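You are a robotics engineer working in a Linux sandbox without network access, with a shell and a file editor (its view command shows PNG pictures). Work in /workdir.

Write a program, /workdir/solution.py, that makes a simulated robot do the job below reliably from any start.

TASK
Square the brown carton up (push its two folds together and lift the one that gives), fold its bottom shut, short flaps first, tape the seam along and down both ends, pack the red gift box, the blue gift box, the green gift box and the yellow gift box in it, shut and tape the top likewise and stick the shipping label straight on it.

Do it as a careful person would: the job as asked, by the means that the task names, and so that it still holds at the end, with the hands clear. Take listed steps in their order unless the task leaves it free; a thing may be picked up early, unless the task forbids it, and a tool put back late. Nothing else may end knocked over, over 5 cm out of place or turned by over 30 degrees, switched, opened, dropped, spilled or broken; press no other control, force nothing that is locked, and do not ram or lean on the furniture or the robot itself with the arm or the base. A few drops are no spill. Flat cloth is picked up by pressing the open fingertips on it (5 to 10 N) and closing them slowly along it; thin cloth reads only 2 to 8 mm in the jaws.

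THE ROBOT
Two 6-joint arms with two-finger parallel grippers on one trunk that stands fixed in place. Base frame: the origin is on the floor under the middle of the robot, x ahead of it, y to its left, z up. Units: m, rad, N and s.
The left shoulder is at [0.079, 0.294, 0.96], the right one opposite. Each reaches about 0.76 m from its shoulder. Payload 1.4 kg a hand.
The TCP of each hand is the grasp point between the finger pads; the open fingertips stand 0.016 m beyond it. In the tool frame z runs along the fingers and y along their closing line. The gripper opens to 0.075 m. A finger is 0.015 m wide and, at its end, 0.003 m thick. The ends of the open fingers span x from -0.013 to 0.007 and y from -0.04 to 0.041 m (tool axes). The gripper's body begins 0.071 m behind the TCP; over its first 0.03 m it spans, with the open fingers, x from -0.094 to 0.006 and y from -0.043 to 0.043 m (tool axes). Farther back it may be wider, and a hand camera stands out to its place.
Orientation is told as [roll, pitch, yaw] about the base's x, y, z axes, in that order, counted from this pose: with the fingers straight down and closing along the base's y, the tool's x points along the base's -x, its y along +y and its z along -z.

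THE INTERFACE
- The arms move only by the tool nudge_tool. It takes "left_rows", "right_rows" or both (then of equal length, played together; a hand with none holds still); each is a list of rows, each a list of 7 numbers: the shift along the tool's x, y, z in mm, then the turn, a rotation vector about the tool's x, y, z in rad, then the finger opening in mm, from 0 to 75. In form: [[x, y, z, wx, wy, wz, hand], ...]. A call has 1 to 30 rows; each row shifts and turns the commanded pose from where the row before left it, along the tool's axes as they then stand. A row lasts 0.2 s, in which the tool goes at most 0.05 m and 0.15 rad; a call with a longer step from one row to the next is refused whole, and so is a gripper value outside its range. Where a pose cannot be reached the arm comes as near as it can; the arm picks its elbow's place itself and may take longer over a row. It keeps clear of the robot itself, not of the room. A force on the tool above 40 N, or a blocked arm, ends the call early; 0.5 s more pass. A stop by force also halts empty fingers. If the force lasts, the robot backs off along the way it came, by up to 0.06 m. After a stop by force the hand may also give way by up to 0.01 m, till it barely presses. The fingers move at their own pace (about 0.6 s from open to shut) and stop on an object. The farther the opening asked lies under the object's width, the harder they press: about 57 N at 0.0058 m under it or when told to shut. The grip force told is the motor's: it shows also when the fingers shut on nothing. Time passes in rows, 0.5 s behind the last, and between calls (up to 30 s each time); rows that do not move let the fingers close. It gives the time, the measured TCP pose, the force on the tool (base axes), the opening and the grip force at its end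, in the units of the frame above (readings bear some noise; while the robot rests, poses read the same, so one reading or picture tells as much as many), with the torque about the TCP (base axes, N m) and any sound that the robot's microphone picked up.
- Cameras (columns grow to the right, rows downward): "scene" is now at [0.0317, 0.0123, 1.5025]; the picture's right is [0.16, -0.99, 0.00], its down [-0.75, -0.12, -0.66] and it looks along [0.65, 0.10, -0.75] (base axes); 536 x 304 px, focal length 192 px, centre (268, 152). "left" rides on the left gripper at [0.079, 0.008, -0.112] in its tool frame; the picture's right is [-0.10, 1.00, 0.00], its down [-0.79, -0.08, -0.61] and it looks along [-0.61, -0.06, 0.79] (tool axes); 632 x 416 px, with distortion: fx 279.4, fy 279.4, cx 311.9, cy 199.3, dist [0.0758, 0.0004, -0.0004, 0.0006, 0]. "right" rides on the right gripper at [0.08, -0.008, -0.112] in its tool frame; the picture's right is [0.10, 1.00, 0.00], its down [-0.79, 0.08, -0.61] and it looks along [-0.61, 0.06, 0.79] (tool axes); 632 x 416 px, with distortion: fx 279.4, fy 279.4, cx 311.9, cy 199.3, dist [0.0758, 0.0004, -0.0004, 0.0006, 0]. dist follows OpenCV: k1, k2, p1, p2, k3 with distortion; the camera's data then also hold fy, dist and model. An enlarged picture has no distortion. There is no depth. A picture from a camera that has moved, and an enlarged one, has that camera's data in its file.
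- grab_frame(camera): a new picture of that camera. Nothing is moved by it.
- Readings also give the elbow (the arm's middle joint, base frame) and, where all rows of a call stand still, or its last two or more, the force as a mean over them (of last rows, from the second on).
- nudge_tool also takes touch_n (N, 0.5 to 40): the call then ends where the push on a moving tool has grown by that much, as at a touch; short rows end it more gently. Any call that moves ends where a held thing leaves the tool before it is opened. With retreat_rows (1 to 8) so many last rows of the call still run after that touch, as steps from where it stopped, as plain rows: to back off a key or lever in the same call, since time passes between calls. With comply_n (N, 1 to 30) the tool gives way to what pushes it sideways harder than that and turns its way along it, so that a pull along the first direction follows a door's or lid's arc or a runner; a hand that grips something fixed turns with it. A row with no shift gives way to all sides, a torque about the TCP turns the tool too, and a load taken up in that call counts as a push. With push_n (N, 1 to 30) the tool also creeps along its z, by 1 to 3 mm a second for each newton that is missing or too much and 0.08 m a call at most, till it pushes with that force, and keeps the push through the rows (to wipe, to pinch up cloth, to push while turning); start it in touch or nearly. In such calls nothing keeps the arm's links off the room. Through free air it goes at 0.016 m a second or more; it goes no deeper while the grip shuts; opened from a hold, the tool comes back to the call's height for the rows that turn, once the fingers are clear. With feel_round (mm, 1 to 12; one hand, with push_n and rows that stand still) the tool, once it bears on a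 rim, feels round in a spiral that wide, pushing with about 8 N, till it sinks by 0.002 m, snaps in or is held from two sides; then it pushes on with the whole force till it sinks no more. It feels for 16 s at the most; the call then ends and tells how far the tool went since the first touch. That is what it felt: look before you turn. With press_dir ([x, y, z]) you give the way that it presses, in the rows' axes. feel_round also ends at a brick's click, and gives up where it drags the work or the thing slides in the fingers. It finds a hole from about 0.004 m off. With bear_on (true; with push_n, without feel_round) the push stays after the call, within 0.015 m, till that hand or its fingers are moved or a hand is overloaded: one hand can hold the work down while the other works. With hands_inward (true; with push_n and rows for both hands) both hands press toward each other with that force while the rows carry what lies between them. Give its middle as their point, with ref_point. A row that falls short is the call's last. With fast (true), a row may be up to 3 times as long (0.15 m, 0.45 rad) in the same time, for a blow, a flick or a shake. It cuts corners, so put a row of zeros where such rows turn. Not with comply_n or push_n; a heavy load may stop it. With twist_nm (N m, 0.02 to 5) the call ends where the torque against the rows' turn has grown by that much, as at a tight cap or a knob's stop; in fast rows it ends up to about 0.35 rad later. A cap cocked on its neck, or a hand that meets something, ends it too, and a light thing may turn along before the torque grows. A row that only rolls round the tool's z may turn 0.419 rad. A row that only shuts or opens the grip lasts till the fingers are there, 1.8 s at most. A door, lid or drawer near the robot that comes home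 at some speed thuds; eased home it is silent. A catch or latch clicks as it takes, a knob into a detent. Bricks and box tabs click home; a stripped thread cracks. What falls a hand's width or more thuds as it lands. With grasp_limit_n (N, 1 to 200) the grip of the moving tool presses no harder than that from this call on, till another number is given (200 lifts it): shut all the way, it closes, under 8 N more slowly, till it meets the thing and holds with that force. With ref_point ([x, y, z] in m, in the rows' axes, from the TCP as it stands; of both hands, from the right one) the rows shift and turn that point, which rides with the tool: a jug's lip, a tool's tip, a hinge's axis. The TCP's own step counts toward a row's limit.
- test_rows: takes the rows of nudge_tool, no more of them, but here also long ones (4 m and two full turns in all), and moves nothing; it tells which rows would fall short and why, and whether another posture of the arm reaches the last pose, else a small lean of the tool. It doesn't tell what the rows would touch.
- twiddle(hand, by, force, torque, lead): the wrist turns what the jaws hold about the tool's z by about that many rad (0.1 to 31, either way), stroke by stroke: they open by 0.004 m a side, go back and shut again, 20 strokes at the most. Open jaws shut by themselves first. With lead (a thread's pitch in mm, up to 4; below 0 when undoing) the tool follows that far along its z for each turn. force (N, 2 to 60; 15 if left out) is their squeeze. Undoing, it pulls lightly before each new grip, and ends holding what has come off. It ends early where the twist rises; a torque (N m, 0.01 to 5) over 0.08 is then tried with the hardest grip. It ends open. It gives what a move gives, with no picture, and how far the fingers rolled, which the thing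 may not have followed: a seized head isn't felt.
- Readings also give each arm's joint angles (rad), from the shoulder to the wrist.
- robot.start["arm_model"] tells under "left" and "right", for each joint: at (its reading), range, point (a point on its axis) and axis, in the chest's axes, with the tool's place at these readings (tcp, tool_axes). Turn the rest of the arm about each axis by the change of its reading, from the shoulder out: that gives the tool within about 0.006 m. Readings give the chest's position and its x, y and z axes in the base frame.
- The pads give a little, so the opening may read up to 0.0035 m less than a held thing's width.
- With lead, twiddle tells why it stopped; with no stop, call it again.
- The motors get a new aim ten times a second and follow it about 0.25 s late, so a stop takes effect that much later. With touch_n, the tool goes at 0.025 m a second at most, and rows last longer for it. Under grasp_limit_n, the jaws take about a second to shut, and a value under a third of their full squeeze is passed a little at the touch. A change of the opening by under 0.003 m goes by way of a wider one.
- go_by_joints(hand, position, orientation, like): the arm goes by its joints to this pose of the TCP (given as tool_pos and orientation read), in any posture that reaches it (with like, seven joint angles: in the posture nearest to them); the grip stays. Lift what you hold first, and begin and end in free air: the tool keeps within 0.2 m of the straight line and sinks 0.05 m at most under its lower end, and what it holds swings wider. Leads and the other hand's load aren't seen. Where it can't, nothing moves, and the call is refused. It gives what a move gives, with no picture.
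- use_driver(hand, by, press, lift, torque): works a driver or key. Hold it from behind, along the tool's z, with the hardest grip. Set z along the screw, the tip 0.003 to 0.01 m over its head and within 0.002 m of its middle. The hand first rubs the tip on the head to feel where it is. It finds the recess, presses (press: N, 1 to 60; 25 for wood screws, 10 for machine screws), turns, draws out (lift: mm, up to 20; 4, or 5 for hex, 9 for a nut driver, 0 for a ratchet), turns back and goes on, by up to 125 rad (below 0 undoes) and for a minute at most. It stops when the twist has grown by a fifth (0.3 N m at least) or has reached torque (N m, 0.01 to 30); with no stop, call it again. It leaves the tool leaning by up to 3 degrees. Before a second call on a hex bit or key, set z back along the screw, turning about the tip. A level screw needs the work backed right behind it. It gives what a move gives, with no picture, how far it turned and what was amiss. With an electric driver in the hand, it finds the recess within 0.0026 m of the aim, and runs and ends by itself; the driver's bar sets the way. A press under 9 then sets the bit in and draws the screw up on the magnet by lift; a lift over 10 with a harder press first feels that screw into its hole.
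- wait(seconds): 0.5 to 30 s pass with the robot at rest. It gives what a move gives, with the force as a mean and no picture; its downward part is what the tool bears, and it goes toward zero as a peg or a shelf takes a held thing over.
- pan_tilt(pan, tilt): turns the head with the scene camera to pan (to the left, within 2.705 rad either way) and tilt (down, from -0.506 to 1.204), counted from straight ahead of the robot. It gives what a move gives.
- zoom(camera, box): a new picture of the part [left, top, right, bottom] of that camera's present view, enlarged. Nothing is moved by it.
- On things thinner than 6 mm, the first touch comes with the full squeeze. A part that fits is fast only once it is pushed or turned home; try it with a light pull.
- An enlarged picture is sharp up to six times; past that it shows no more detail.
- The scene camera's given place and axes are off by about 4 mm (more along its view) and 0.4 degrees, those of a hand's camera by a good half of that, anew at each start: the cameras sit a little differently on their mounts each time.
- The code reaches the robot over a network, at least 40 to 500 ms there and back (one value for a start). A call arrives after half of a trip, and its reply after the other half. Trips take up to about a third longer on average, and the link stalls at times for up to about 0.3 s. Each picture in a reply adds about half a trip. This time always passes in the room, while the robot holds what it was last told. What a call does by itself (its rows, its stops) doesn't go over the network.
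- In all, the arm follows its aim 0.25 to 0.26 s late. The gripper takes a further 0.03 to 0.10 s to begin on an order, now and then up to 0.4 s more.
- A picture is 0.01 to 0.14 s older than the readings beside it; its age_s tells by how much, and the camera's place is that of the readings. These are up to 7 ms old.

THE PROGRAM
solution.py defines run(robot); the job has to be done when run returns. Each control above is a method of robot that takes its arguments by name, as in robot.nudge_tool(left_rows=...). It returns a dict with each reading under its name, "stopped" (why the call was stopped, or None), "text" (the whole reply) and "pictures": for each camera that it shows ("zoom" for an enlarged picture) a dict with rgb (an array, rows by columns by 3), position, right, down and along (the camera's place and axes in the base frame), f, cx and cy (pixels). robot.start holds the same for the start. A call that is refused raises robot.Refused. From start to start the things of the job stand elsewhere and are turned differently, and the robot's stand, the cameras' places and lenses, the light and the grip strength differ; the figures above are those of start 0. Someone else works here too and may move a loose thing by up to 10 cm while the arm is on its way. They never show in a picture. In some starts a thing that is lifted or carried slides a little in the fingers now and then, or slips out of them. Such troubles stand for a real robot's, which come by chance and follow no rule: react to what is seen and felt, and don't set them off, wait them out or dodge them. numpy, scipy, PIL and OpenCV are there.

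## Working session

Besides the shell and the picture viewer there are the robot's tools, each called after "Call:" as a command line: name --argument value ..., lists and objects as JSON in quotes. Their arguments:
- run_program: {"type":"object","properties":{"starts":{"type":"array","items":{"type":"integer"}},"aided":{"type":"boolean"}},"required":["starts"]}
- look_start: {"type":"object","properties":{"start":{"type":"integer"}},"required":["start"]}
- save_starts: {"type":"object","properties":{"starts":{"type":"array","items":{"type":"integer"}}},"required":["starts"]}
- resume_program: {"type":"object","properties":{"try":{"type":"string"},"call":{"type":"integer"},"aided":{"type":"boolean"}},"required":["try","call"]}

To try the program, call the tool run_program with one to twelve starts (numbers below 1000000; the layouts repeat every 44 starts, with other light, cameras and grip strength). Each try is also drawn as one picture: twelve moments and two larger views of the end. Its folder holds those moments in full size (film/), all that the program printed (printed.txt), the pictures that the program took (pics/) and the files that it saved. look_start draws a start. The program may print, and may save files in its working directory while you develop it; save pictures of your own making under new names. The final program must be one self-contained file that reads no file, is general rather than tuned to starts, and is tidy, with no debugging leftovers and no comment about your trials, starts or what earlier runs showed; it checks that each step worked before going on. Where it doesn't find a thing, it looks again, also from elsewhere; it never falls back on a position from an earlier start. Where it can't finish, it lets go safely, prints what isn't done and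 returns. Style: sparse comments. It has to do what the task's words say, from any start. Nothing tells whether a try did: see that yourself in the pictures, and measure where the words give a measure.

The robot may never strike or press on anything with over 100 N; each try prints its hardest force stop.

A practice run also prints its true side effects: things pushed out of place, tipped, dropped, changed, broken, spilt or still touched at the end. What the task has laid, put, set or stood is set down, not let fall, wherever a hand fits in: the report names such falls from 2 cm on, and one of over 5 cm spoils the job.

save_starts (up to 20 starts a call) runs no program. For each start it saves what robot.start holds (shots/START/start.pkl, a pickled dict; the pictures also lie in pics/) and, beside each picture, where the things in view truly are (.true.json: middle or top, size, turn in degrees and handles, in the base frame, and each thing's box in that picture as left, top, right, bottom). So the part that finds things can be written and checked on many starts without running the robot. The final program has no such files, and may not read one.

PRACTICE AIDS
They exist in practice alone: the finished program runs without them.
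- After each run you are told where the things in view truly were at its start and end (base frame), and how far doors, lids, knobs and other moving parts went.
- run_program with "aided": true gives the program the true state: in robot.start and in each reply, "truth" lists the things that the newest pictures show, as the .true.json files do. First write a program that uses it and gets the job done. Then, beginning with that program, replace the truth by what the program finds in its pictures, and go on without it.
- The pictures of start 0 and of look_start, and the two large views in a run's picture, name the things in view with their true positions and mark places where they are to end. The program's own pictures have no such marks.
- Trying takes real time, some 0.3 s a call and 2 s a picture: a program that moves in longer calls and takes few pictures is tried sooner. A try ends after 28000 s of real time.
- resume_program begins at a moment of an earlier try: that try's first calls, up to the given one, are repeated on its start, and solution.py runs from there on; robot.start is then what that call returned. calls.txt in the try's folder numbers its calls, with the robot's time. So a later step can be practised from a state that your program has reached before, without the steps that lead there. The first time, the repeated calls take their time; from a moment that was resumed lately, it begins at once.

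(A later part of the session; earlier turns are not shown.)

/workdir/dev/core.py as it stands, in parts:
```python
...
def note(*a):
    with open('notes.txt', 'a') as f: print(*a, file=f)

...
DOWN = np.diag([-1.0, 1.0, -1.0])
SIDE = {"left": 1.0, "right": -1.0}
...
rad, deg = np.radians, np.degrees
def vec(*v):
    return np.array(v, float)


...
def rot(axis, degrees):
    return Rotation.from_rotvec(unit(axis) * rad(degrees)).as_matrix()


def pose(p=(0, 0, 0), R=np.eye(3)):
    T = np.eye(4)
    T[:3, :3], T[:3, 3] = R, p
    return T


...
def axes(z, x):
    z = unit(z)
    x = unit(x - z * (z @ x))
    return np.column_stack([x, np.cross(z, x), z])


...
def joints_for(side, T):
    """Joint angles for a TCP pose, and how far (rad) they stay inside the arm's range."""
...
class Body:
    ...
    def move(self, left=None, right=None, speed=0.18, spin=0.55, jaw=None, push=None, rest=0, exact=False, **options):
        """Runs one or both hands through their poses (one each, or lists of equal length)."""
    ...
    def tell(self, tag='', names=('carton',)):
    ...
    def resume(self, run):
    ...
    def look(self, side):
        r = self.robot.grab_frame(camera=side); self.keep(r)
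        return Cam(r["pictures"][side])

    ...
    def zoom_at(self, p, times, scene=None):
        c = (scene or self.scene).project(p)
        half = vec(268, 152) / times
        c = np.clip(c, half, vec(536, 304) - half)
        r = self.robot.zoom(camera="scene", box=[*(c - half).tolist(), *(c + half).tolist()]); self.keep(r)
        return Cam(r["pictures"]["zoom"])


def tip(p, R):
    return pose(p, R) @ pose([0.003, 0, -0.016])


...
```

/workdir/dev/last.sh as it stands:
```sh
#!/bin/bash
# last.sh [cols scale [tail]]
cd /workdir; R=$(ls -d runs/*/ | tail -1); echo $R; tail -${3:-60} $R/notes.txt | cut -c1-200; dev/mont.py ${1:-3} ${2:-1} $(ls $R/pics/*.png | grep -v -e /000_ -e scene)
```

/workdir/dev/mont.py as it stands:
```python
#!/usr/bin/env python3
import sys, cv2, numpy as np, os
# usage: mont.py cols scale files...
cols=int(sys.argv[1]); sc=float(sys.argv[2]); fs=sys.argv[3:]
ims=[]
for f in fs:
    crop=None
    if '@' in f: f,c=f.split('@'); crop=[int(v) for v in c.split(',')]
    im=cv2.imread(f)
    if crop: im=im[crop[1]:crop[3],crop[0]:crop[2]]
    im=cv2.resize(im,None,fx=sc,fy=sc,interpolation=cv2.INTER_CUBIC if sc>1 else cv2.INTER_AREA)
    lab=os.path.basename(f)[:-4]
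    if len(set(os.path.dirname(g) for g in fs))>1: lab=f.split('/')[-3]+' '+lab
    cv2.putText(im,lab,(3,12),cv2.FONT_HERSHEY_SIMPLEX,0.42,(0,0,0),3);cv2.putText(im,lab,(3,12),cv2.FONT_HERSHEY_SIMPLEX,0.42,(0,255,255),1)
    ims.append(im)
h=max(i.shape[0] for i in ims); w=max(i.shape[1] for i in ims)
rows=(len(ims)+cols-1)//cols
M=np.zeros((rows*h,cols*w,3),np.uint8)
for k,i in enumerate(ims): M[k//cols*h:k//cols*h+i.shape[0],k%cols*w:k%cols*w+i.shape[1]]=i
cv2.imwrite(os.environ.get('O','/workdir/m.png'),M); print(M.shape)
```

View /workdir/m.png

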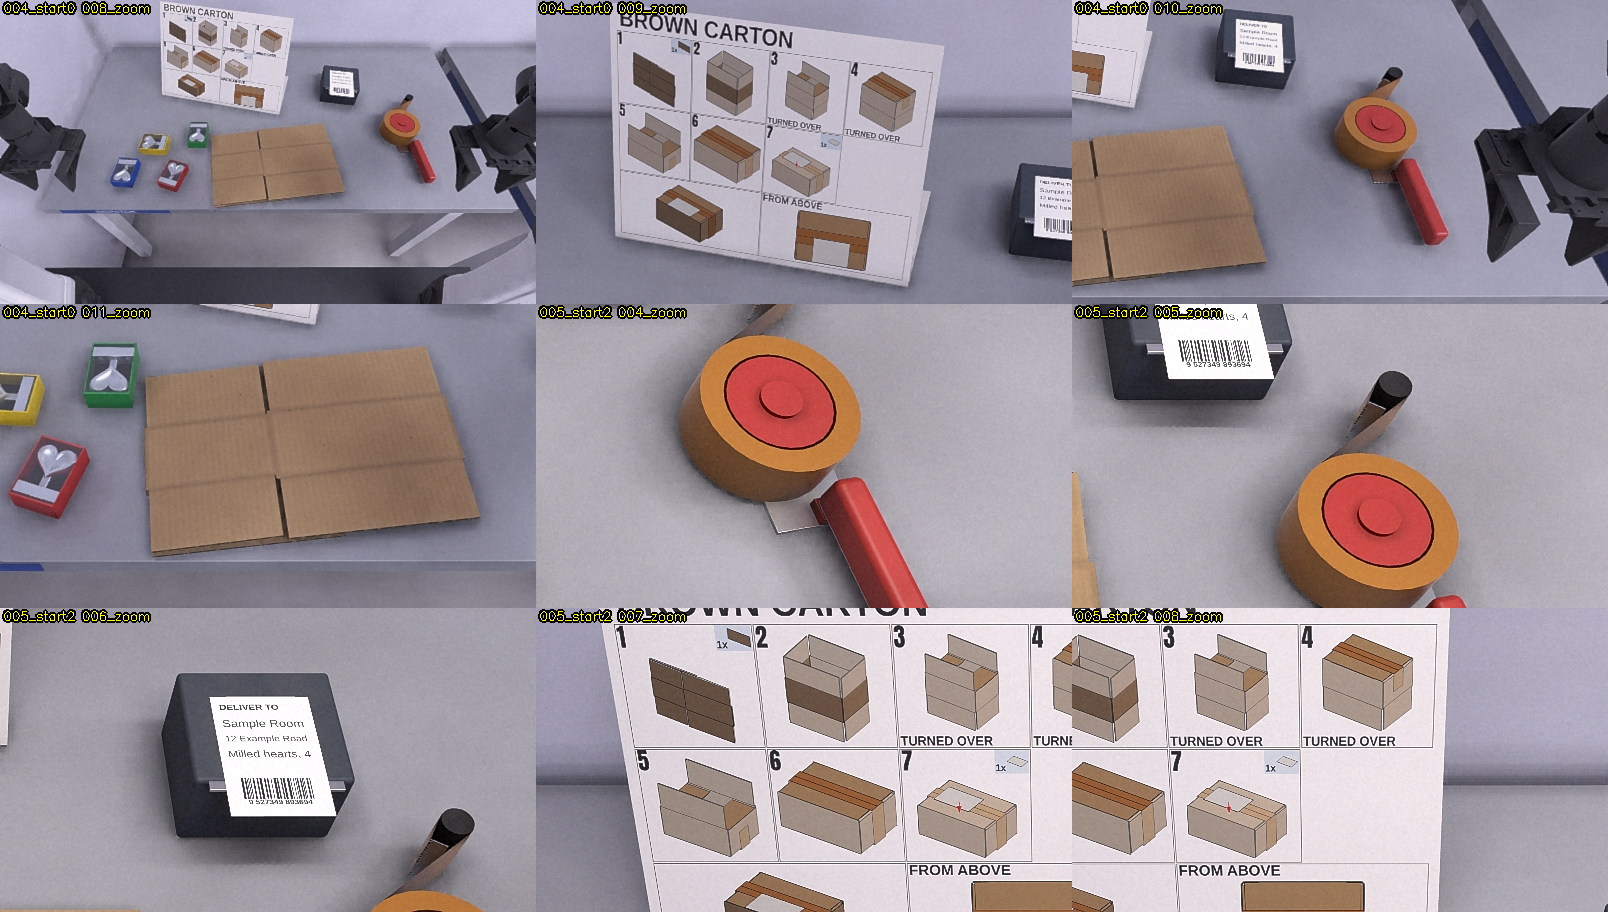

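View /workdir/m2.png

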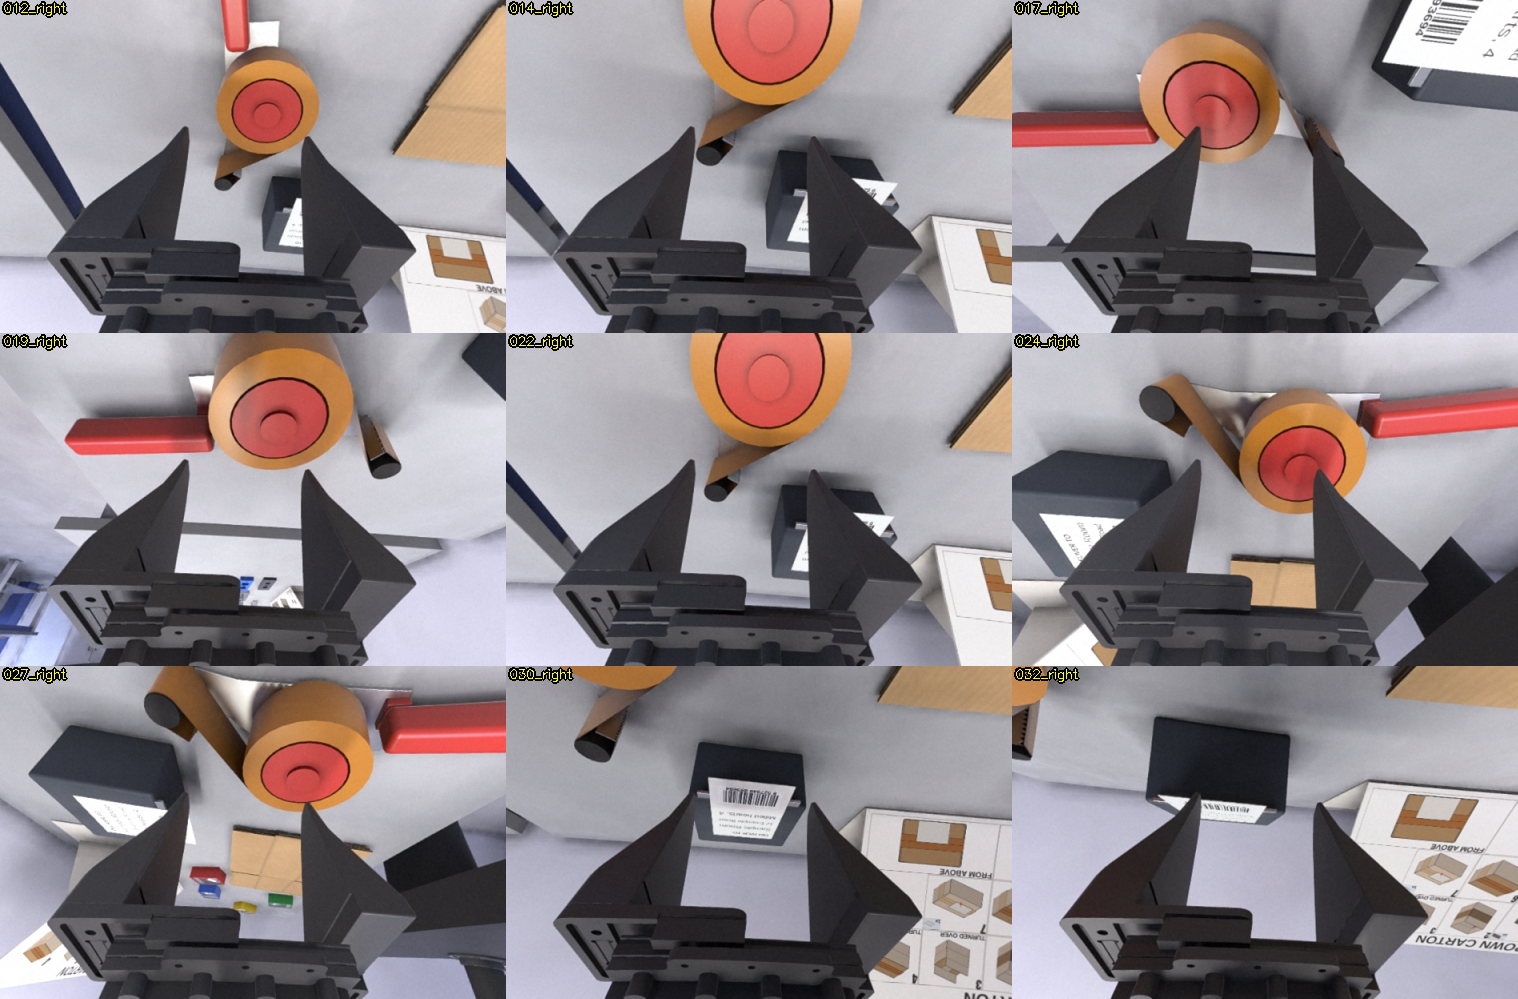

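```bash
cd /workdir && cat > dev/e6.py <<'E'
def run(robot):
    b = Body(robot); b.resume('015_start2')
    b.scene = b.look('scene')
    see=lambda t:(b.zoom_at(vec(0.36,0.1,0.82),2.5), b.tell(t,['left wall','inside','bottom']))
    RL=rot(X,-35)@DOWN; RR=rot(X,30)@DOWN; x=.36
    def arc(a,r=.125,off=.003): return tip(vec(x,-.029,.743)+rot(X,-a)@vec(0,-r,-off),RR)
    b.move(left=[tip([x,.22,.76],RL),tip([x,.3,.85],RL),tip([x,.38,.95],DOWN)])
    b.tell('free',['wall'])
    b.move(right=[arc(a,.135) for a in (100,110,120)],speed=.05); see(120)
    b.move(right=[arc(a,.135) for a in (110,100,90,80)],speed=.08); b.tell(80,['wall'])
    b.move(right=[arc(a,.135) for a in (70,)]+[tip([x,-.15,.87],RR)],speed=.08); see('rel')
    b.move(right=[tip([x,-.17,.84],RR),arc(90,.115)],speed=.08); b.tell(90,['wall'])
    b.move(right=[arc(a,.115) for a in (100,110,120,130,140,150)],speed=.05); see(150)
    b.move(right=[arc(a,.115) for a in (140,130,120,110,100)],speed=.08); b.tell(100,['wall'])
    b.move(right=[arc(90,.115),tip([x,-.15,.87],RR)],speed=.08); see('rel')
    b.now=robot.wait(seconds=10); see('wait')
E
cat dev/core.py dev/e6.py > solution.py && python3 dev/fake.py 015_start2 23.4
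```

```text
dry ok
```

Call:
resume_program --try "015_start2" --call 12 --aided true

```text
start 2: the program ran to its end; ended at 65 s after 15 calls; force stops 0; side effects: none; picture: runs/016_start2/film.png
truly, at the start (base frame, m): brown carton middle [0.36, 0.085, 0.742], turned -90.0 degrees; red gift box middle [0.539, 0.101, 0.756], turned 111.0 degrees; brown carton inside top [0.32, 0.085, 0.818], turned -90.0 degrees; blue gift box middle [0.543, 0.271, 0.756], turned -169.0 degrees; green gift box middle [0.304, 0.26, 0.756], turned -80.0 degrees; yellow gift box middle [0.408, 0.466, 0.756], turned -123.0 degrees; shipping label middle [0.58, -0.27, 0.815], turned -90.0 degrees; red tape gun middle [0.384, -0.381, 0.769], turned 10.0 degrees; brown carton left bottom flap middle [0.28, 0.12, 0.748], turned to 0.0 degrees (shut 90.0, open 0.0); brown carton left wall middle [0.36, 0.12, 0.748], turned to 2.0 degrees (shut 90.0, open 0.0); brown carton front bottom flap middle [0.276, 0.085, 0.742], turned to 0.0 degrees (shut 90.0, open 0.0); brown carton left top flap middle [0.44, 0.12, 0.748], turned to 0.0 degrees (shut 90.0, open 0.0); brown carton front top flap middle [0.444, 0.085, 0.742], turned to 0.0 degrees (shut 90.0, open 0.0); brown carton right bottom flap middle [0.28, -0.1, 0.744], turned to -0.0 degrees (shut 90.0, open 0.0); brown carton right wall middle [0.36, -0.1, 0.744], turned to 2.0 degrees (shut 90.0, open 0.0); label feeder middle [0.606, -0.27, 0.777], turned -90.0 degrees
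truly, at the end (base frame, m): brown carton middle [0.355, 0.164, 0.742], turned -89.0 degrees; red gift box middle [0.539, 0.101, 0.756], turned 111.0 degrees; brown carton inside top [0.315, 0.163, 0.818], turned -89.0 degrees; blue gift box middle [0.543, 0.271, 0.756], turned -169.0 degrees; green gift box middle [0.299, 0.309, 0.756], turned -86.0 degrees; yellow gift box middle [0.408, 0.466, 0.756], turned -123.0 degrees; shipping label middle [0.58, -0.27, 0.815], turned -90.0 degrees; brown carton right wall middle [0.358, 0.023, 0.812], turned to 67.1 degrees (shut 90.0, open 0.0); brown carton right bottom flap middle [0.278, 0.021, 0.812], turned to -0.0 degrees (shut 90.0, open 0.0); brown carton left wall middle [0.353, 0.247, 0.814], turned to 67.1 degrees (shut 90.0, open 0.0); brown carton right top flap middle [0.438, 0.025, 0.812], turned to -0.0 degrees (shut 90.0, open 0.0); brown carton left top flap middle [0.433, 0.249, 0.814], turned to 0.0 degrees (shut 90.0, open 0.0); brown carton left bottom flap middle [0.273, 0.244, 0.813], turned to 0.7 degrees (shut 90.0, open 0.0); red tape gun middle [0.384, -0.381, 0.769], turned 10.0 degrees; brown carton back wall middle [0.356, 0.106, 0.884], turned to 112.9 degrees (shut 90.0, open 0.0); brown carton back bottom flap middle [0.272, 0.104, 0.884], turned to 0.0 degrees (shut 90.0, open 0.0)
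truly, parts that move: brown carton left bottom flap turns from 90 (shut) to 0 (open) degrees: 0 at the start, 0 to 0.7 on the way, 0.7 at the end; brown carton left wall turns from 90 (shut) to 0 (open) degrees: 2 at the start, 2 to 122.2 on the way, 67.1 at the end; brown carton front bottom flap turns from 90 (shut) to 0 (open) degrees: 0 at the start, 0 to 0.5 on the way, 0.5 at the end; brown carton left top flap turns from 90 (shut) to 0 (open) degrees: 0 at the start, 0 to 0 on the way, 0 at the end; brown carton front top flap turns from 90 (shut) to 0 (open) degrees: 0 at the start, 0 to 0 on the way, 0 at the end; brown carton right bottom flap turns from 90 (shut) to 0 (open) degrees: -0 at the start, -0 to -0 on the way, -0 at the end; brown carton right wall turns from 90 (shut) to 0 (open) degrees: 2 at the start, 2 to 122.2 on the way, 67.1 at the end; brown carton right top flap turns from 90 (shut) to 0 (open) degrees: -0 at the start, -0 to -0 on the way, -0 at the end
```

```bash
cd /workdir && dev/last.sh 3 0.8 40
```

```text
runs/016_start2/
resumed 23.4 23.4 [array([-0.0001,  0.0001,  0.    ]), array([ 0.0001,  0.    , -0.0001])]
 t27.5 l (358 378 965) e(1 -2 -1)(-1 -0 0) F(-0 1 -2) w0.0
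## free bw 87, lw 93, rw 93
 t30.5 r (360 30 879) e(3 2 4)(1 -0 -0) F(-4 -3 2) w10.6
## 120 bbf 0, fbf 0, in [0.321, 0.081, 0.818] y-90, lw 122, rbf -0
 t33.9 r (358 -58 900) e(1 6 11)(2 0 0) F(3 2 4) w10.8
## 80 bw 92, lw 88, rw 88
 t36.4 r (353 -155 883) e(-4 3 -1)(1 1 -0) F(3 0 0) w10.6
## rel bbf 0, in [0.321, 0.081, 0.818] y-90, lbf 0, lw 63, rbf -0
 t40.5 r (357 -42 869) e(0 -3 -3)(-1 -0 -0) F(-2 -3 -0) w10.6
## 90 bw 102, lw 78, rw 78
 t45.2 r (360 61 823) e(3 -0 6)(0 -0 -0) F(-3 -3 3) w10.6
## 150 bbf 0, fbf 0, in [0.318, 0.151, 0.818] y-87, lw 121, rbf -0
 t48.9 r (354 -22 866) e(-3 -2 -4)(-1 1 -0) F(2 2 -1) w10.6
## 100 bw 112, lw 68, rw 68
 t51.9 r (355 -159 883) e(-2 -1 -1)(-0 1 -0) F(3 0 -1) w10.6
## rel bbf 0, in [0.315, 0.163, 0.818] y-89, lbf 1, lw 67, rbf -0
## wait bbf 0, in [0.315, 0.163, 0.818] y-89, lbf 1, lw 67, rbf -0
(486, 1287, 3)
```

View /workdir/m.png

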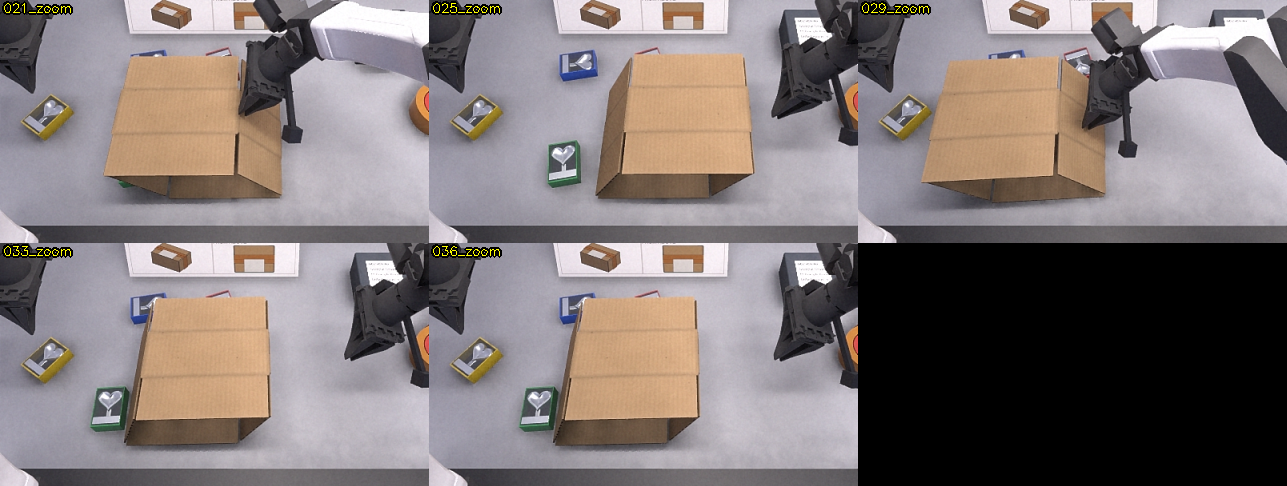

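```bash
cd /workdir && head -20 runs/016_start2/calls.txt | tr '\n' ';' && cat > dev/e6.py <<'E'
def run(robot):
    b = Body(robot); b.resume('015_start2')
    b.scene = b.look('scene')
    see=lambda t:(b.zoom_at(vec(0.36,0.1,0.82),2.5), b.tell(t,['left wall','inside','bottom']))
    RL=rot(X,-35)@DOWN; RR=rot(X,30)@DOWN; x=.36
    def arc(a,r=.125,off=.003): return tip(vec(x,-.029,.743)+rot(X,-a)@vec(0,-r,-off),RR)
    def top(a,h=0): return tip(vec(x,-.029+.06,.747+h)+rot(X,-a)@vec(0,-.147,0),RL)
    b.move(left=[tip([x,.22,.76],RL),tip([x,.3,.85],RL),tip([x,.3,.93],RL)])
    b.move(left=top(118,.04),right=[arc(a,.135) for a in (100,110,116)],speed=.1); see(120)
    b.move(left=[top(118),top(125)],speed=.04)
    b.move(right=tip([x,-.15,.87],RR)); see(125)
    b.move(left=[top(a) for a in (135,145)],speed=.04); see(145)
    b.move(left=[top(a) for a in (135,125,115,105)]+[top(105,.04)],speed=.06); see('rel')
    RF=rot(Y,-30)@DOWN
    def flap(a,r=.05): return tip(vec(.315,.03,.89)+rot(Y,-a)@vec(-r,0,.006),RF)
    b.move(left=tip([x,.3,.95],RL),right=[tip([.28,-.15,.93],RF),flap(-30)])
    b.move(right=[flap(a) for a in (0,15,30)],speed=.05); b.tell(30,['bottom'])
    b.move(right=[flap(a) for a in (15,0,-15)],speed=.05); b.tell('rel',['bottom'])
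    b.move(right=[flap(a) for a in (0,15,30,45,60,75,90)],speed=.05); see(90)
    b.move(right=[flap(a) for a in (75,60,45,30,15,0,-15)],speed=.08); see('rel')
E
cat dev/core.py dev/e6.py > solution.py && python3 dev/fake.py 015_start2 23.4
```

```text
1 1.4 s pan_tilt;2 1.8 s grab_frame;3 4.6 s nudge_tool;4 7.6 s nudge_tool;5 9.1 s nudge_tool;6 11.3 s nudge_tool;7 14.3 s nudge_tool;8 14.8 s zoom;9 17.4 s nudge_tool;10 19.9 s nudge_tool;11 20.5 s zoom;12 23.4 s nudge_tool;13 24.0 s grab_frame;14 27.5 s nudge_tool;15 30.5 s nudge_tool;16 31.0 s zoom;17 33.9 s nudge_tool;18 36.4 s nudge_tool;19 36.9 s zoom;20 40.5 s nudge_tool;dry ok
```

Call:
resume_program --try "015_start2" --call 12 --aided true

```text
start 2: the program ran to its end; ended at 61 s after 18 calls; force stops 0; side effects: none; picture: runs/017_start2/film.png
truly, at the start (base frame, m): brown carton middle [0.36, 0.085, 0.742], turned -90.0 degrees; red gift box middle [0.539, 0.101, 0.756], turned 111.0 degrees; brown carton inside top [0.32, 0.085, 0.818], turned -90.0 degrees; blue gift box middle [0.543, 0.271, 0.756], turned -169.0 degrees; green gift box middle [0.304, 0.26, 0.756], turned -80.0 degrees; yellow gift box middle [0.408, 0.466, 0.756], turned -123.0 degrees; shipping label middle [0.58, -0.27, 0.815], turned -90.0 degrees; red tape gun middle [0.384, -0.381, 0.769], turned 10.0 degrees; brown carton left bottom flap middle [0.28, 0.12, 0.748], turned to 0.0 degrees (shut 90.0, open 0.0); brown carton left wall middle [0.36, 0.12, 0.748], turned to 2.0 degrees (shut 90.0, open 0.0); brown carton front bottom flap middle [0.276, 0.085, 0.742], turned to 0.0 degrees (shut 90.0, open 0.0); brown carton left top flap middle [0.44, 0.12, 0.748], turned to 0.0 degrees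 (shut 90.0, open 0.0); brown carton front top flap middle [0.444, 0.085, 0.742], turned to 0.0 degrees (shut 90.0, open 0.0); brown carton right bottom flap middle [0.28, -0.1, 0.744], turned to -0.0 degrees (shut 90.0, open 0.0); brown carton right wall middle [0.36, -0.1, 0.744], turned to 2.0 degrees (shut 90.0, open 0.0); label feeder middle [0.606, -0.27, 0.777], turned -90.0 degrees
truly, at the end (base frame, m): brown carton middle [0.39, 0.078, 0.742], turned -84.0 degrees; brown carton inside top [0.351, 0.074, 0.818], turned -84.0 degrees; blue gift box middle [0.543, 0.271, 0.756], turned -169.0 degrees; green gift box middle [0.304, 0.26, 0.756], turned -80.0 degrees; yellow gift box middle [0.408, 0.466, 0.756], turned -123.0 degrees; shipping label middle [0.58, -0.27, 0.815], turned -90.0 degrees; brown carton back bottom flap middle [0.309, 0.066, 0.883], turned to 18.9 degrees (shut 90.0, open 0.0); brown carton back wall middle [0.391, 0.074, 0.895], turned to 91.6 degrees (shut 90.0, open 0.0); brown carton right bottom flap middle [0.322, -0.043, 0.818], turned to -0.0 degrees (shut 90.0, open 0.0); brown carton left bottom flap middle [0.3, 0.18, 0.819], turned to -1.5 degrees (shut 90.0, open 0.0); brown carton front bottom flap middle [0.307, 0.07, 0.743], turned to 1.1 degrees (shut 90.0, open 0.0); brown carton left wall middle [0.379, 0.188, 0.819], turned to 88.4 degrees (shut 90.0, open 0.0); brown carton right wall middle [0.402, -0.035, 0.819], turned to 88.4 degrees (shut 90.0, open 0.0); brown carton left top flap middle [0.459, 0.196, 0.819], turned to 0.0 degrees (shut 90.0, open 0.0); brown carton back top flap middle [0.474, 0.083, 0.895], turned to 0.0 degrees (shut 90.0, open 0.0); brown carton right top flap middle [0.481, -0.027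, 0.818], turned to -0.0 degrees (shut 90.0, open 0.0)
truly, parts that move: brown carton left bottom flap turns from 90 (shut) to 0 (open) degrees: 0 at the start, -1.8 to 0 on the way, -1.5 at the end; brown carton left wall turns from 90 (shut) to 0 (open) degrees: 2 at the start, 2 to 135 on the way, 88.4 at the end; brown carton front bottom flap turns from 90 (shut) to 0 (open) degrees: 0 at the start, 0 to 1.2 on the way, 1.1 at the end; brown carton left top flap turns from 90 (shut) to 0 (open) degrees: 0 at the start, 0 to 0 on the way, 0 at the end; brown carton front top flap turns from 90 (shut) to 0 (open) degrees: 0 at the start, 0 to 0 on the way, 0 at the end; brown carton right bottom flap turns from 90 (shut) to 0 (open) degrees: -0 at the start, -0 to -0 on the way, -0 at the end; brown carton right wall turns from 90 (shut) to 0 (open) degrees: 2 at the start, 2 to 135 on the way, 88.4 at the end; brown carton right top flap turns from 90 (shut) to 0 (open) degrees: -0 at the start, -0 to -0 on the way, -0 at the end
```

```bash
cd /workdir && dev/last.sh 3 0.8 40
```

```text
runs/017_start2/
resumed 23.4 23.4 [array([-0.0001,  0.0001,  0.    ]), array([ 0.0001,  0.    , -0.0001])]
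 t26.9 l (359 314 940) e(2 5 -4)(0 -1 -0) F(-0 0 -2) w0.0
 t30.6 l (356 109 927) e(-1 -0 -3)(0 0 0) F(-2 0 0) w0.0
 t30.6 r (358 22 883) e(1 2 4)(1 -0 -0) F(-2 -2 1) w10.6
## 120 bbf 0, fbf 0, in [0.321, 0.081, 0.818] y-90, lbf 0, lw 119, rbf -0
 t34.0 l (355 124 887) e(-2 -1 7)(-1 0 0) F(-0 1 5) w0.0
 t36.0 r (358 -159 881) e(1 -2 -3)(-0 1 -1) F(3 -1 -1) w10.6
## 125 bbf 0, in [0.321, 0.08, 0.818] y-90, lbf 0, lw 125, rbf -0
 t39.4 l (356 148 867) e(-1 -14 24)(-6 1 0) F(-1 1 12) w0.0
## 145 bbf 0, fbf 0, in [0.321, 0.08, 0.818] y-90, lbf 0, lw 135, rbf -0
 t44.3 l (356 79 938) e(-1 0 -4)(0 1 0) F(0 1 -3) w0.0
## rel bbf 0, fbf 0, in [0.322, 0.074, 0.818] y-90, lbf 0, lw 88, rbf -0
 t48.7 l (355 312 965) e(-2 3 2)(-0 0 -0) F(-3 -1 -2) w0.0
 t48.7 r (265 32 931) e(1 2 -2)(0 -0 0) F(0 -2 -1) w10.6
 t51.0 r (259 34 891) e(1 5 9)(1 -1 -0) F(-3 0 7) w10.6
## 30 bbf 17, fbf 0, lbf 0, rbf -0
 t53.4 r (257 31 920) e(-0 1 -1)(-0 -0 -0) F(0 -0 -2) w10.6
## rel bbf 4, fbf 0, lbf 0, rbf -0
 t57.1 r (298 42 866) e(-0 12 14)(3 -0 1) F(-5 -3 5) w10.6
## 90 bbf 40, fbf 0, in [0.351, 0.074, 0.818] y-84, lbf -2, lw 96, rbf -0
 t60.2 r (258 32 920) e(0 2 -1)(0 -0 -1) F(-0 0 -2) w10.6
## rel bbf 19, fbf 1, in [0.351, 0.074, 0.818] y-84, lbf -2, lw 88, rbf -0
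(486, 1287, 3)
```

View /workdir/m.png

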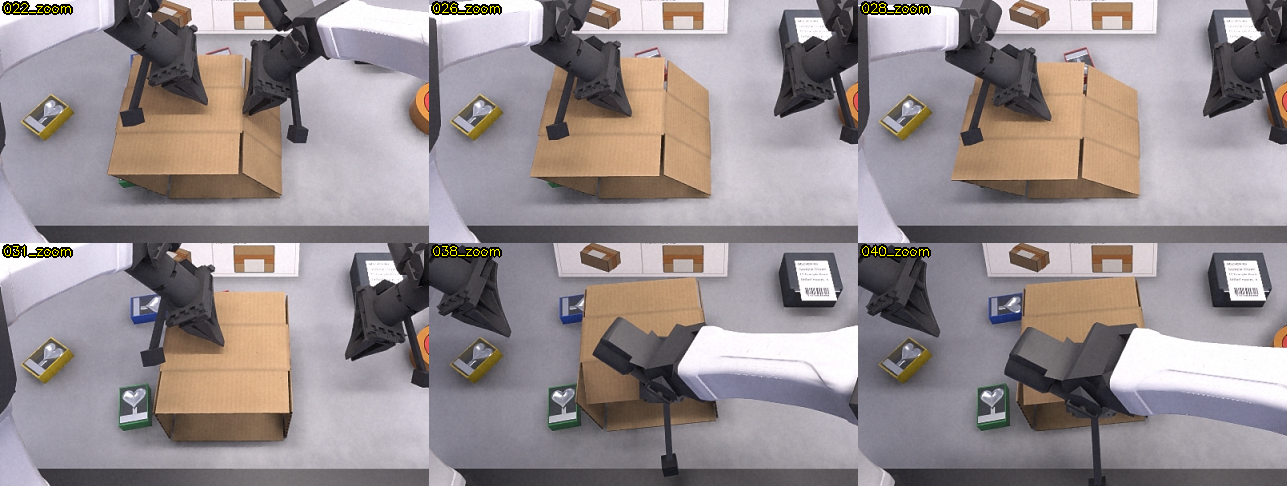

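```bash
cd /workdir && cat > dev/k1.py <<'E'
import sys; sys.path.insert(0,'dev')
from core import *
def hand(side,C,yaw,half,beta,delta,flip):
    s=SIDE[side]; Rz=rot(Z,yaw)
    d=rot(Y,-delta)@-Z
    z=np.cos(rad(beta))*-s*Y+np.sin(rad(beta))*d
    return tip(C+Rz@vec(0,s*half,0),Rz@axes(z,flip*d))
for half in (.113,.078):
 for yaw in (0,30,-30):
  for C in (vec(.38,0,.82),vec(.38,0,.9),vec(.46,0,.9)):
    for beta in (30,45,):
      o=[]
      for flip in (1,-1):
        ok=[dl for dl in range(-90,121,5) if min(joints_for(s,hand(s,C,yaw,half,beta,dl,flip))[1] for s in SIDE)>0.05]
        o.append((min(ok),max(ok)) if ok else None)
      print(half,yaw,C,beta,o)
E
python3 dev/k1.py
```

```text
0.113 0 [0.38 0.   0.82] 30 [(-45, 55), (-55, 60)]
0.113 0 [0.38 0.   0.82] 45 [(-40, 55), (-45, 60)]
0.113 0 [0.38 0.   0.9 ] 30 [(-40, 70), (-45, 75)]
0.113 0 [0.38 0.   0.9 ] 45 [(-30, 70), (-35, 70)]
0.113 0 [0.46 0.   0.9 ] 30 [(-25, 75), (-30, 85)]
0.113 0 [0.46 0.   0.9 ] 45 [(-20, 75), (-25, 80)]
0.113 30 [0.38 0.   0.82] 30 [None, None]
0.113 30 [0.38 0.   0.82] 45 [(-5, 60), None]
0.113 30 [0.38 0.   0.9 ] 30 [None, None]
0.113 30 [0.38 0.   0.9 ] 45 [(5, 75), None]
0.113 30 [0.46 0.   0.9 ] 30 [None, (60, 60)]
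0.113 30 [0.46 0.   0.9 ] 45 [(65, 75), (65, 70)]
0.113 -30 [0.38 0.   0.82] 30 [None, None]
0.113 -30 [0.38 0.   0.82] 45 [(-5, 60), None]
0.113 -30 [0.38 0.   0.9 ] 30 [None, None]
0.113 -30 [0.38 0.   0.9 ] 45 [(5, 75), None]
0.113 -30 [0.46 0.   0.9 ] 30 [None, (60, 60)]
0.113 -30 [0.46 0.   0.9 ] 45 [(65, 75), (65, 70)]
0.078 0 [0.38 0.   0.82] 30 [(-50, 55), (-60, 60)]
0.078 0 [0.38 0.   0.82] 45 [(-45, 55), (-50, 55)]
0.078 0 [0.38 0.   0.9 ] 30 [(-45, 70), (-50, 75)]
0.078 0 [0.38 0.   0.9 ] 45 [(-35, 70), (-40, 70)]
0.078 0 [0.46 0.   0.9 ] 30 [(-30, 75), (-35, 85)]
0.078 0 [0.46 0.   0.9 ] 45 [(-20, 75), (-25, 80)]
0.078 30 [0.38 0.   0.82] 30 [None, None]
0.078 30 [0.38 0.   0.82] 45 [(-10, 65), None]
0.078 30 [0.38 0.   0.9 ] 30 [None, None]
0.078 30 [0.38 0.   0.9 ] 45 [(0, 75), None]
0.078 30 [0.46 0.   0.9 ] 30 [None, (60, 65)]
0.078 30 [0.46 0.   0.9 ] 45 [(15, 80), (65, 70)]
0.078 -30 [0.38 0.   0.82] 30 [None, None]
0.078 -30 [0.38 0.   0.82] 45 [(-10, 65), None]
0.078 -30 [0.38 0.   0.9 ] 30 [None, None]
0.078 -30 [0.38 0.   0.9 ] 45 [(0, 75), None]
0.078 -30 [0.46 0.   0.9 ] 30 [None, (60, 65)]
0.078 -30 [0.46 0.   0.9 ] 45 [(15, 80), (65, 70)]
```

```bash
cd /workdir && cat runs/017_start2/calls.txt | tail -14 | tr '\n' ';' && cat >> dev/core.py <<'E'


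def true_box(b):
    T = {t['name'].replace('brown carton', '').strip(): t for t in b.now.get('truth', [])}
    W = dict(left=vec(-.1118, 0, 0), right=vec(.1118, 0, 0), front=vec(0, .0767, 0), back=vec(0, -.0767, 0))
    P, Q = [], []
    for n, w in W.items():
        k = '' if n == 'front' else n + ' wall'
        if k in T: P.append(w); Q.append(T[k]['centre'])
        for e, s in (('top', 1), ('bottom', -1)):
            if f'{n} {e} flap' in T: P.append(w + s * Z * (.042 if w[0] else .0455)); Q.append(T[f'{n} {e} flap']['pivot'])
    P, Q = np.array(P), np.array(Q)
    R = Rotation.align_vectors(Q - Q.mean(0), P - P.mean(0))[0].as_matrix()
    return pose(Q.mean(0) - R @ P.mean(0), R)
E
cat > dev/e7.py <<'E'
def roll(b,C,half,to,jaw=55,F=12,beta=35,d0=55,see=None):
    def hand(side,C,delta,out=0):
        s=SIDE[side]; d=rot(Y,-delta)@-Z
        return tip(C+vec(0,s*(half+out),0),axes(np.cos(rad(beta))*-s*Y+np.sin(rad(beta))*d,d))
    both=lambda f:{s:f(s) for s in SIDE}
    b.move(**both(lambda s:[hand(s,C+.08*Z,d0,.04),hand(s,C,d0,.03)]),jaw=jaw)
    b.move(**both(lambda s:hand(s,C,d0,.005)),speed=.04)
    sq=both(lambda s:-SIDE[s]*F*Y)
    b.move(**both(lambda s:[hand(s,C,d0,.005)]*4),push=both(lambda s:np.linspace(0*Y,sq[s],5)[1:]))
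    see('squeezed')
    A=np.linspace(0,90,10)
    cs=[C+.02*Z]+[C+(to-C)*a/90+Z*(.02+.04*np.sin(rad(2*a))) for a in A[1:]]
    b.move(**both(lambda s:[hand(s,c,d0-a,.005) for c,a in zip(cs,A)]),push=sq,speed=.08,spin=.4)
    see('turned')
    b.move(**both(lambda s:hand(s,to-.003*Z,d0-90,.005)),push=sq,speed=.03)
    b.move(**both(lambda s:hand(s,to-.003*Z,d0-90,.04)),speed=.04)
    see('down')
def run(robot):
    b = Body(robot); b.resume('017_start2')
    b.scene = b.look('scene')
    def see(t):
        b.zoom_at(vec(0.36,0.03,0.85),2); b.tell(t,['left wall','flap'])
        if b.truth: B=true_box(b); note(B[:3,3],B[:3,0],B[:3,2])
    roll(b,vec(.362,.072,.8185),.1135,vec(.37,0,.861),see=see)
E
cat dev/core.py dev/e7.py > solution.py && python3 dev/fake.py 017_start2 44.3
```

```text
17 34.0 s nudge_tool;18 36.0 s nudge_tool;19 36.6 s zoom;20 39.4 s nudge_tool;21 39.9 s zoom;22 44.3 s nudge_tool;23 44.9 s zoom;24 48.7 s nudge_tool;25 51.0 s nudge_tool;26 53.4 s nudge_tool;27 57.1 s nudge_tool;28 57.6 s zoom;29 60.2 s nudge_tool;30 60.7 s zoom;dry ok
```

```bash
cd /workdir && sed -i 's/C+.08\*Z,d0,.04/C+.13*Z,d0,.04/' dev/e7.py && cat dev/core.py dev/e7.py > solution.py && python3 dev/fake.py 017_start2 44.3
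```

```text
dry ok
```

Call:
resume_program --try "017_start2" --call 22 --aided true

```text
start 2: the program ran to its end; ended at 68 s after 10 calls; force stops 0; side effects: none; picture: runs/018_start2/film.png
truly, at the start (base frame, m): brown carton middle [0.36, 0.085, 0.742], turned -90.0 degrees; red gift box middle [0.539, 0.101, 0.756], turned 111.0 degrees; brown carton inside top [0.32, 0.085, 0.818], turned -90.0 degrees; blue gift box middle [0.543, 0.271, 0.756], turned -169.0 degrees; green gift box middle [0.304, 0.26, 0.756], turned -80.0 degrees; yellow gift box middle [0.408, 0.466, 0.756], turned -123.0 degrees; shipping label middle [0.58, -0.27, 0.815], turned -90.0 degrees; red tape gun middle [0.384, -0.381, 0.769], turned 10.0 degrees; brown carton left bottom flap middle [0.28, 0.12, 0.748], turned to 0.0 degrees (shut 90.0, open 0.0); brown carton left wall middle [0.36, 0.12, 0.748], turned to 2.0 degrees (shut 90.0, open 0.0); brown carton front bottom flap middle [0.276, 0.085, 0.742], turned to 0.0 degrees (shut 90.0, open 0.0); brown carton left top flap middle [0.44, 0.12, 0.748], turned to 0.0 degrees (shut 90.0, open 0.0); brown carton front top flap middle [0.444, 0.085, 0.742], turned to 0.0 degrees (shut 90.0, open 0.0); brown carton right bottom flap middle [0.28, -0.1, 0.744], turned to -0.0 degrees (shut 90.0, open 0.0); brown carton right wall middle [0.36, -0.1, 0.744], turned to 2.0 degrees (shut 90.0, open 0.0); label feeder middle [0.606, -0.27, 0.777], turned -90.0 degrees
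truly, at the end (base frame, m): brown carton middle [0.29, 0.003, 0.861], turned -94.0 degrees; red gift box middle [0.539, 0.101, 0.756], turned 111.0 degrees; brown carton inside top [0.367, -0.003, 0.901], turned -94.0 degrees; blue gift box middle [0.543, 0.271, 0.756], turned -169.0 degrees; green gift box middle [0.304, 0.26, 0.756], turned -80.0 degrees; yellow gift box middle [0.408, 0.466, 0.756], turned -123.0 degrees; shipping label middle [0.58, -0.27, 0.815], turned -90.0 degrees; brown carton left wall middle [0.376, 0.115, 0.861], turned to 95.2 degrees (shut 90.0, open 0.0); brown carton right wall middle [0.359, -0.108, 0.861], turned to 95.2 degrees (shut 90.0, open 0.0); brown carton left top flap middle [0.376, 0.115, 0.782], turned to 0.0 degrees (shut 90.0, open 0.0); brown carton left bottom flap middle [0.376, 0.114, 0.941], turned to 1.5 degrees (shut 90.0, open 0.0); brown carton right top flap middle [0.359, -0.108, 0.782], turned to -0.0 degrees (shut 90.0, open 0.0); brown carton right bottom flap middle [0.359, -0.108, 0.941], turned to -0.0 degrees (shut 90.0, open 0.0); brown carton back wall middle [0.444, 0.005, 0.861], turned to 84.8 degrees (shut 90.0, open 0.0); brown carton back top flap middle [0.443, 0.005, 0.778], turned to 1.1 degrees (shut 90.0, open 0.0); brown carton back bottom flap middle [0.444, 0.005, 0.945], turned to 0.0 degrees (shut 90.0, open 0.0)
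truly, parts that move: brown carton left bottom flap turns from 90 (shut) to 0 (open) degrees: 0 at the start, 0 to 1.5 on the way, 1.5 at the end; brown carton left wall turns from 90 (shut) to 0 (open) degrees: 2 at the start, 2 to 135 on the way, 95.2 at the end; brown carton front bottom flap turns from 90 (shut) to 0 (open) degrees: 0 at the start, 0 to 0.5 on the way, 0.4 at the end; brown carton left top flap turns from 90 (shut) to 0 (open) degrees: 0 at the start, 0 to 0 on the way, 0 at the end; brown carton front top flap turns from 90 (shut) to 0 (open) degrees: 0 at the start, 0 to 0.4 on the way, 0.4 at the end; brown carton right bottom flap turns from 90 (shut) to 0 (open) degrees: -0 at the start, -0 to -0 on the way, -0 at the end; brown carton right wall turns from 90 (shut) to 0 (open) degrees: 2 at the start, 2 to 135 on the way, 95.2 at the end; brown carton right top flap turns from 90 (shut) to 0 (open) degrees: -0 at the start, -0 to -0 on the way, -0 at the end
```

```bash
cd /workdir && dev/last.sh 3 0.9 40
```

```text
runs/018_start2/
resumed 44.3 44.3 [array([-0.0003,  0.    ,  0.    ]), array([ 0.    ,  0.    , -0.0001])]
 t51.4 l (347 230 816) e(-9 -1 -6)(-1 3 0) F(-0 2 1) w55.4
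 t51.4 r (346 -92 803) e(-10 -6 -21)(-2 5 -0) F(1 0 2) w55.2
 t53.2 l (351 206 819) e(-5 0 -4)(-0 1 -0) F(1 1 1) w55.4
 t53.2 r (355 -63 812) e(-1 -2 -10)(-1 2 -0) F(-1 -2 0) w55.2
 t55.0 l (350 202 819) e(-7 -3 -3)(-1 1 -1) F(1 11 1) w55.4
 t55.0 r (354 -57 814) e(-2 4 -8)(-0 2 1) F(-0 -11 1) w55.2
## squeezed bbf 0, btf 0, fbf 0, lbf 0, ltf 0, lw 90, rbf -0, rtf -0
[0.3613 0.0746 0.819 ] [ 0.0064 -1.     -0.0014] [1.     0.0064 0.    ]
 t62.6 l (377 132 885) e(3 -2 -1)(-0 -0 0) F(-3 9 -1) w55.4
 t62.6 r (372 -126 890) e(-2 8 4)(2 0 -0) F(-5 -8 1) w55.2
## turned bbf 0, btf 0, fbf 0, lbf 2, ltf 0, lw 96, rbf -0, rtf -0
[0.3687 0.0056 0.873 ] [-0.0558 -0.9984 -0.0111] [ 0.0343  0.0092 -0.9994]
 t65.1 l (372 131 872) e(-2 -2 9)(-0 1 1) F(2 14 6) w55.4
 t65.1 r (369 -125 879) e(-5 8 16)(3 2 -1) F(-2 -12 6) w55.2
 t67.1 l (375 169 864) e(1 1 1)(-0 -0 0) F(-3 -2 -0) w55.4
 t67.1 r (376 -168 864) e(2 0 1)(0 -0 -0) F(-3 1 1) w55.2
## down bbf 0, btf 1, ftf 0, lbf 2, ltf 0, lw 95, rbf -0, rtf -0
[0.3673 0.0042 0.8613] [-0.0511 -0.9987  0.0027] [-0.0002 -0.0026 -1.    ]
(274, 1446, 3)
```

View /workdir/m.png

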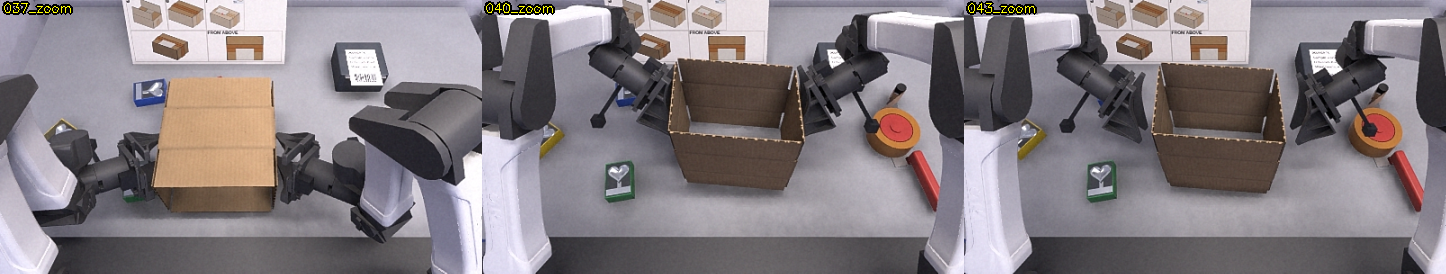

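```bash
cd /workdir && tail -3 runs/018_start2/calls.txt | tr '\n' ';' ; cat > dev/e8.py <<'E'
def run(robot):
    b = Body(robot); b.resume('018_start2')
    b.scene = b.look('scene')
    def see(t):
        b.zoom_at(vec(0.36,0.0,0.9),2.5); b.tell(t,['left wall','flap'])
        if b.truth: B=true_box(b); note(B[:3,3],B[:3,0],B[:3,2])
    B=pose([.367,-.003,.861],rot(Z,-4))
    def flap(s,a,r=.055,off=.006):
        k=SIDE[s]; tilt=np.interp(a,[0,60,135],[50,40,20])
        R=axes(rot(X,-k*tilt)@-Z,k*Y)
        return B@tip(vec(0,k*.1118,.042)+rot(X,k*a)@vec(0,k*off,r),R)
    both=lambda f:{s:f(s) for s in SIDE}
    go=lambda A,**k:b.move(**both(lambda s:[flap(s,a) for a in A]),**k)
    b.move(**both(lambda s:flap(s,0,off=.06)),jaw=0)
    b.move(**both(lambda s:flap(s,0,off=.02)),speed=.08)
    go((0,15,30,45),speed=.04); see(45)
    go((60,75,90),speed=.04); see(90)
    go((75,60,45,30,15,0),speed=.08); see('rel')
    go((30,60,75,90,105,120),speed=.06); see(120)
    go((100,75,60,45,30,15),speed=.08); b.tell('rel',['bottom'])
    go((30,60,75,90,105,120,135,150),speed=.06); see(150)
    go((125,100,75,60,45,30),speed=.08); b.tell('rel',['bottom'])
    b.now=robot.wait(seconds=10); see('rel')
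E
cat dev/core.py dev/e8.py > solution.py && python3 dev/fake.py 018_start2
```

```text
30 65.1 s nudge_tool;31 67.1 s nudge_tool;32 67.6 s zoom;dry ok
```

Call:
resume_program --try "018_start2" --call 31 --aided true

```text
start 2: the program ran to its end; ended at 108 s after 17 calls; force stops 0; side effects: none; picture: runs/019_start2/film.png
truly, at the start (base frame, m): brown carton middle [0.36, 0.085, 0.742], turned -90.0 degrees; red gift box middle [0.539, 0.101, 0.756], turned 111.0 degrees; brown carton inside top [0.32, 0.085, 0.818], turned -90.0 degrees; blue gift box middle [0.543, 0.271, 0.756], turned -169.0 degrees; green gift box middle [0.304, 0.26, 0.756], turned -80.0 degrees; yellow gift box middle [0.408, 0.466, 0.756], turned -123.0 degrees; shipping label middle [0.58, -0.27, 0.815], turned -90.0 degrees; red tape gun middle [0.384, -0.381, 0.769], turned 10.0 degrees; brown carton left bottom flap middle [0.28, 0.12, 0.748], turned to 0.0 degrees (shut 90.0, open 0.0); brown carton left wall middle [0.36, 0.12, 0.748], turned to 2.0 degrees (shut 90.0, open 0.0); brown carton front bottom flap middle [0.276, 0.085, 0.742], turned to 0.0 degrees (shut 90.0, open 0.0); brown carton left top flap middle [0.44, 0.12, 0.748], turned to 0.0 degrees (shut 90.0, open 0.0); brown carton front top flap middle [0.444, 0.085, 0.742], turned to 0.0 degrees (shut 90.0, open 0.0); brown carton right bottom flap middle [0.28, -0.1, 0.744], turned to -0.0 degrees (shut 90.0, open 0.0); brown carton right wall middle [0.36, -0.1, 0.744], turned to 2.0 degrees (shut 90.0, open 0.0); label feeder middle [0.606, -0.27, 0.777], turned -90.0 degrees
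truly, at the end (base frame, m): brown carton middle [0.297, 0.005, 0.861], turned -93.0 degrees; brown carton inside top [0.374, 0.001, 0.901], turned -93.0 degrees; blue gift box middle [0.543, 0.271, 0.756], turned -169.0 degrees; green gift box middle [0.304, 0.26, 0.756], turned -80.0 degrees; yellow gift box middle [0.408, 0.466, 0.756], turned -123.0 degrees; shipping label middle [0.58, -0.27, 0.815], turned -90.0 degrees; brown carton left bottom flap middle [0.377, 0.077, 0.915], turned to 72.5 degrees (shut 90.0, open 0.0); brown carton right bottom flap middle [0.371, -0.075, 0.916], turned to 69.8 degrees (shut 90.0, open 0.0); brown carton left wall middle [0.379, 0.113, 0.861], turned to 89.9 degrees (shut 90.0, open 0.0); brown carton right wall middle [0.369, -0.11, 0.861], turned to 89.9 degrees (shut 90.0, open 0.0); brown carton front bottom flap middle [0.298, 0.005, 0.945], turned to 0.4 degrees (shut 90.0, open 0.0); brown carton back bottom flap middle [0.451, -0.002, 0.945], turned to 0.0 degrees (shut 90.0, open 0.0); brown carton back wall middle [0.451, -0.002, 0.861], turned to 90.1 degrees (shut 90.0, open 0.0); brown carton left top flap middle [0.379, 0.113, 0.782], turned to -0.0 degrees (shut 90.0, open 0.0); brown carton right top flap middle [0.369, -0.11, 0.782], turned to -0.0 degrees (shut 90.0, open 0.0); brown carton front top flap middle [0.297, 0.005, 0.778], turned to -0.4 degrees (shut 90.0, open 0.0)
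truly, parts that move: brown carton left bottom flap turns from 90 (shut) to 0 (open) degrees: 0 at the start, 0 to 133.3 on the way, 72.5 at the end; brown carton left wall turns from 90 (shut) to 0 (open) degrees: 2 at the start, 2 to 95.6 on the way, 89.9 at the end; brown carton front bottom flap turns from 90 (shut) to 0 (open) degrees: 0 at the start, 0 to 0.5 on the way, 0.4 at the end; brown carton left top flap turns from 90 (shut) to 0 (open) degrees: 0 at the start, 0 to 0 on the way, -0 at the end; brown carton front top flap turns from 90 (shut) to 0 (open) degrees: 0 at the start, -0.4 to 1.5 on the way, -0.4 at the end; brown carton right bottom flap turns from 90 (shut) to 0 (open) degrees: -0 at the start, -0 to 129.3 on the way, 69.8 at the end; brown carton right wall turns from 90 (shut) to 0 (open) degrees: 2 at the start, 2 to 95.6 on the way, 89.9 at the end; brown carton back wall turns from 90 (shut) to 0 (open) degrees: 90.6 at the start, 84.4 to 91.6 on the way, 90.1 at the end
```

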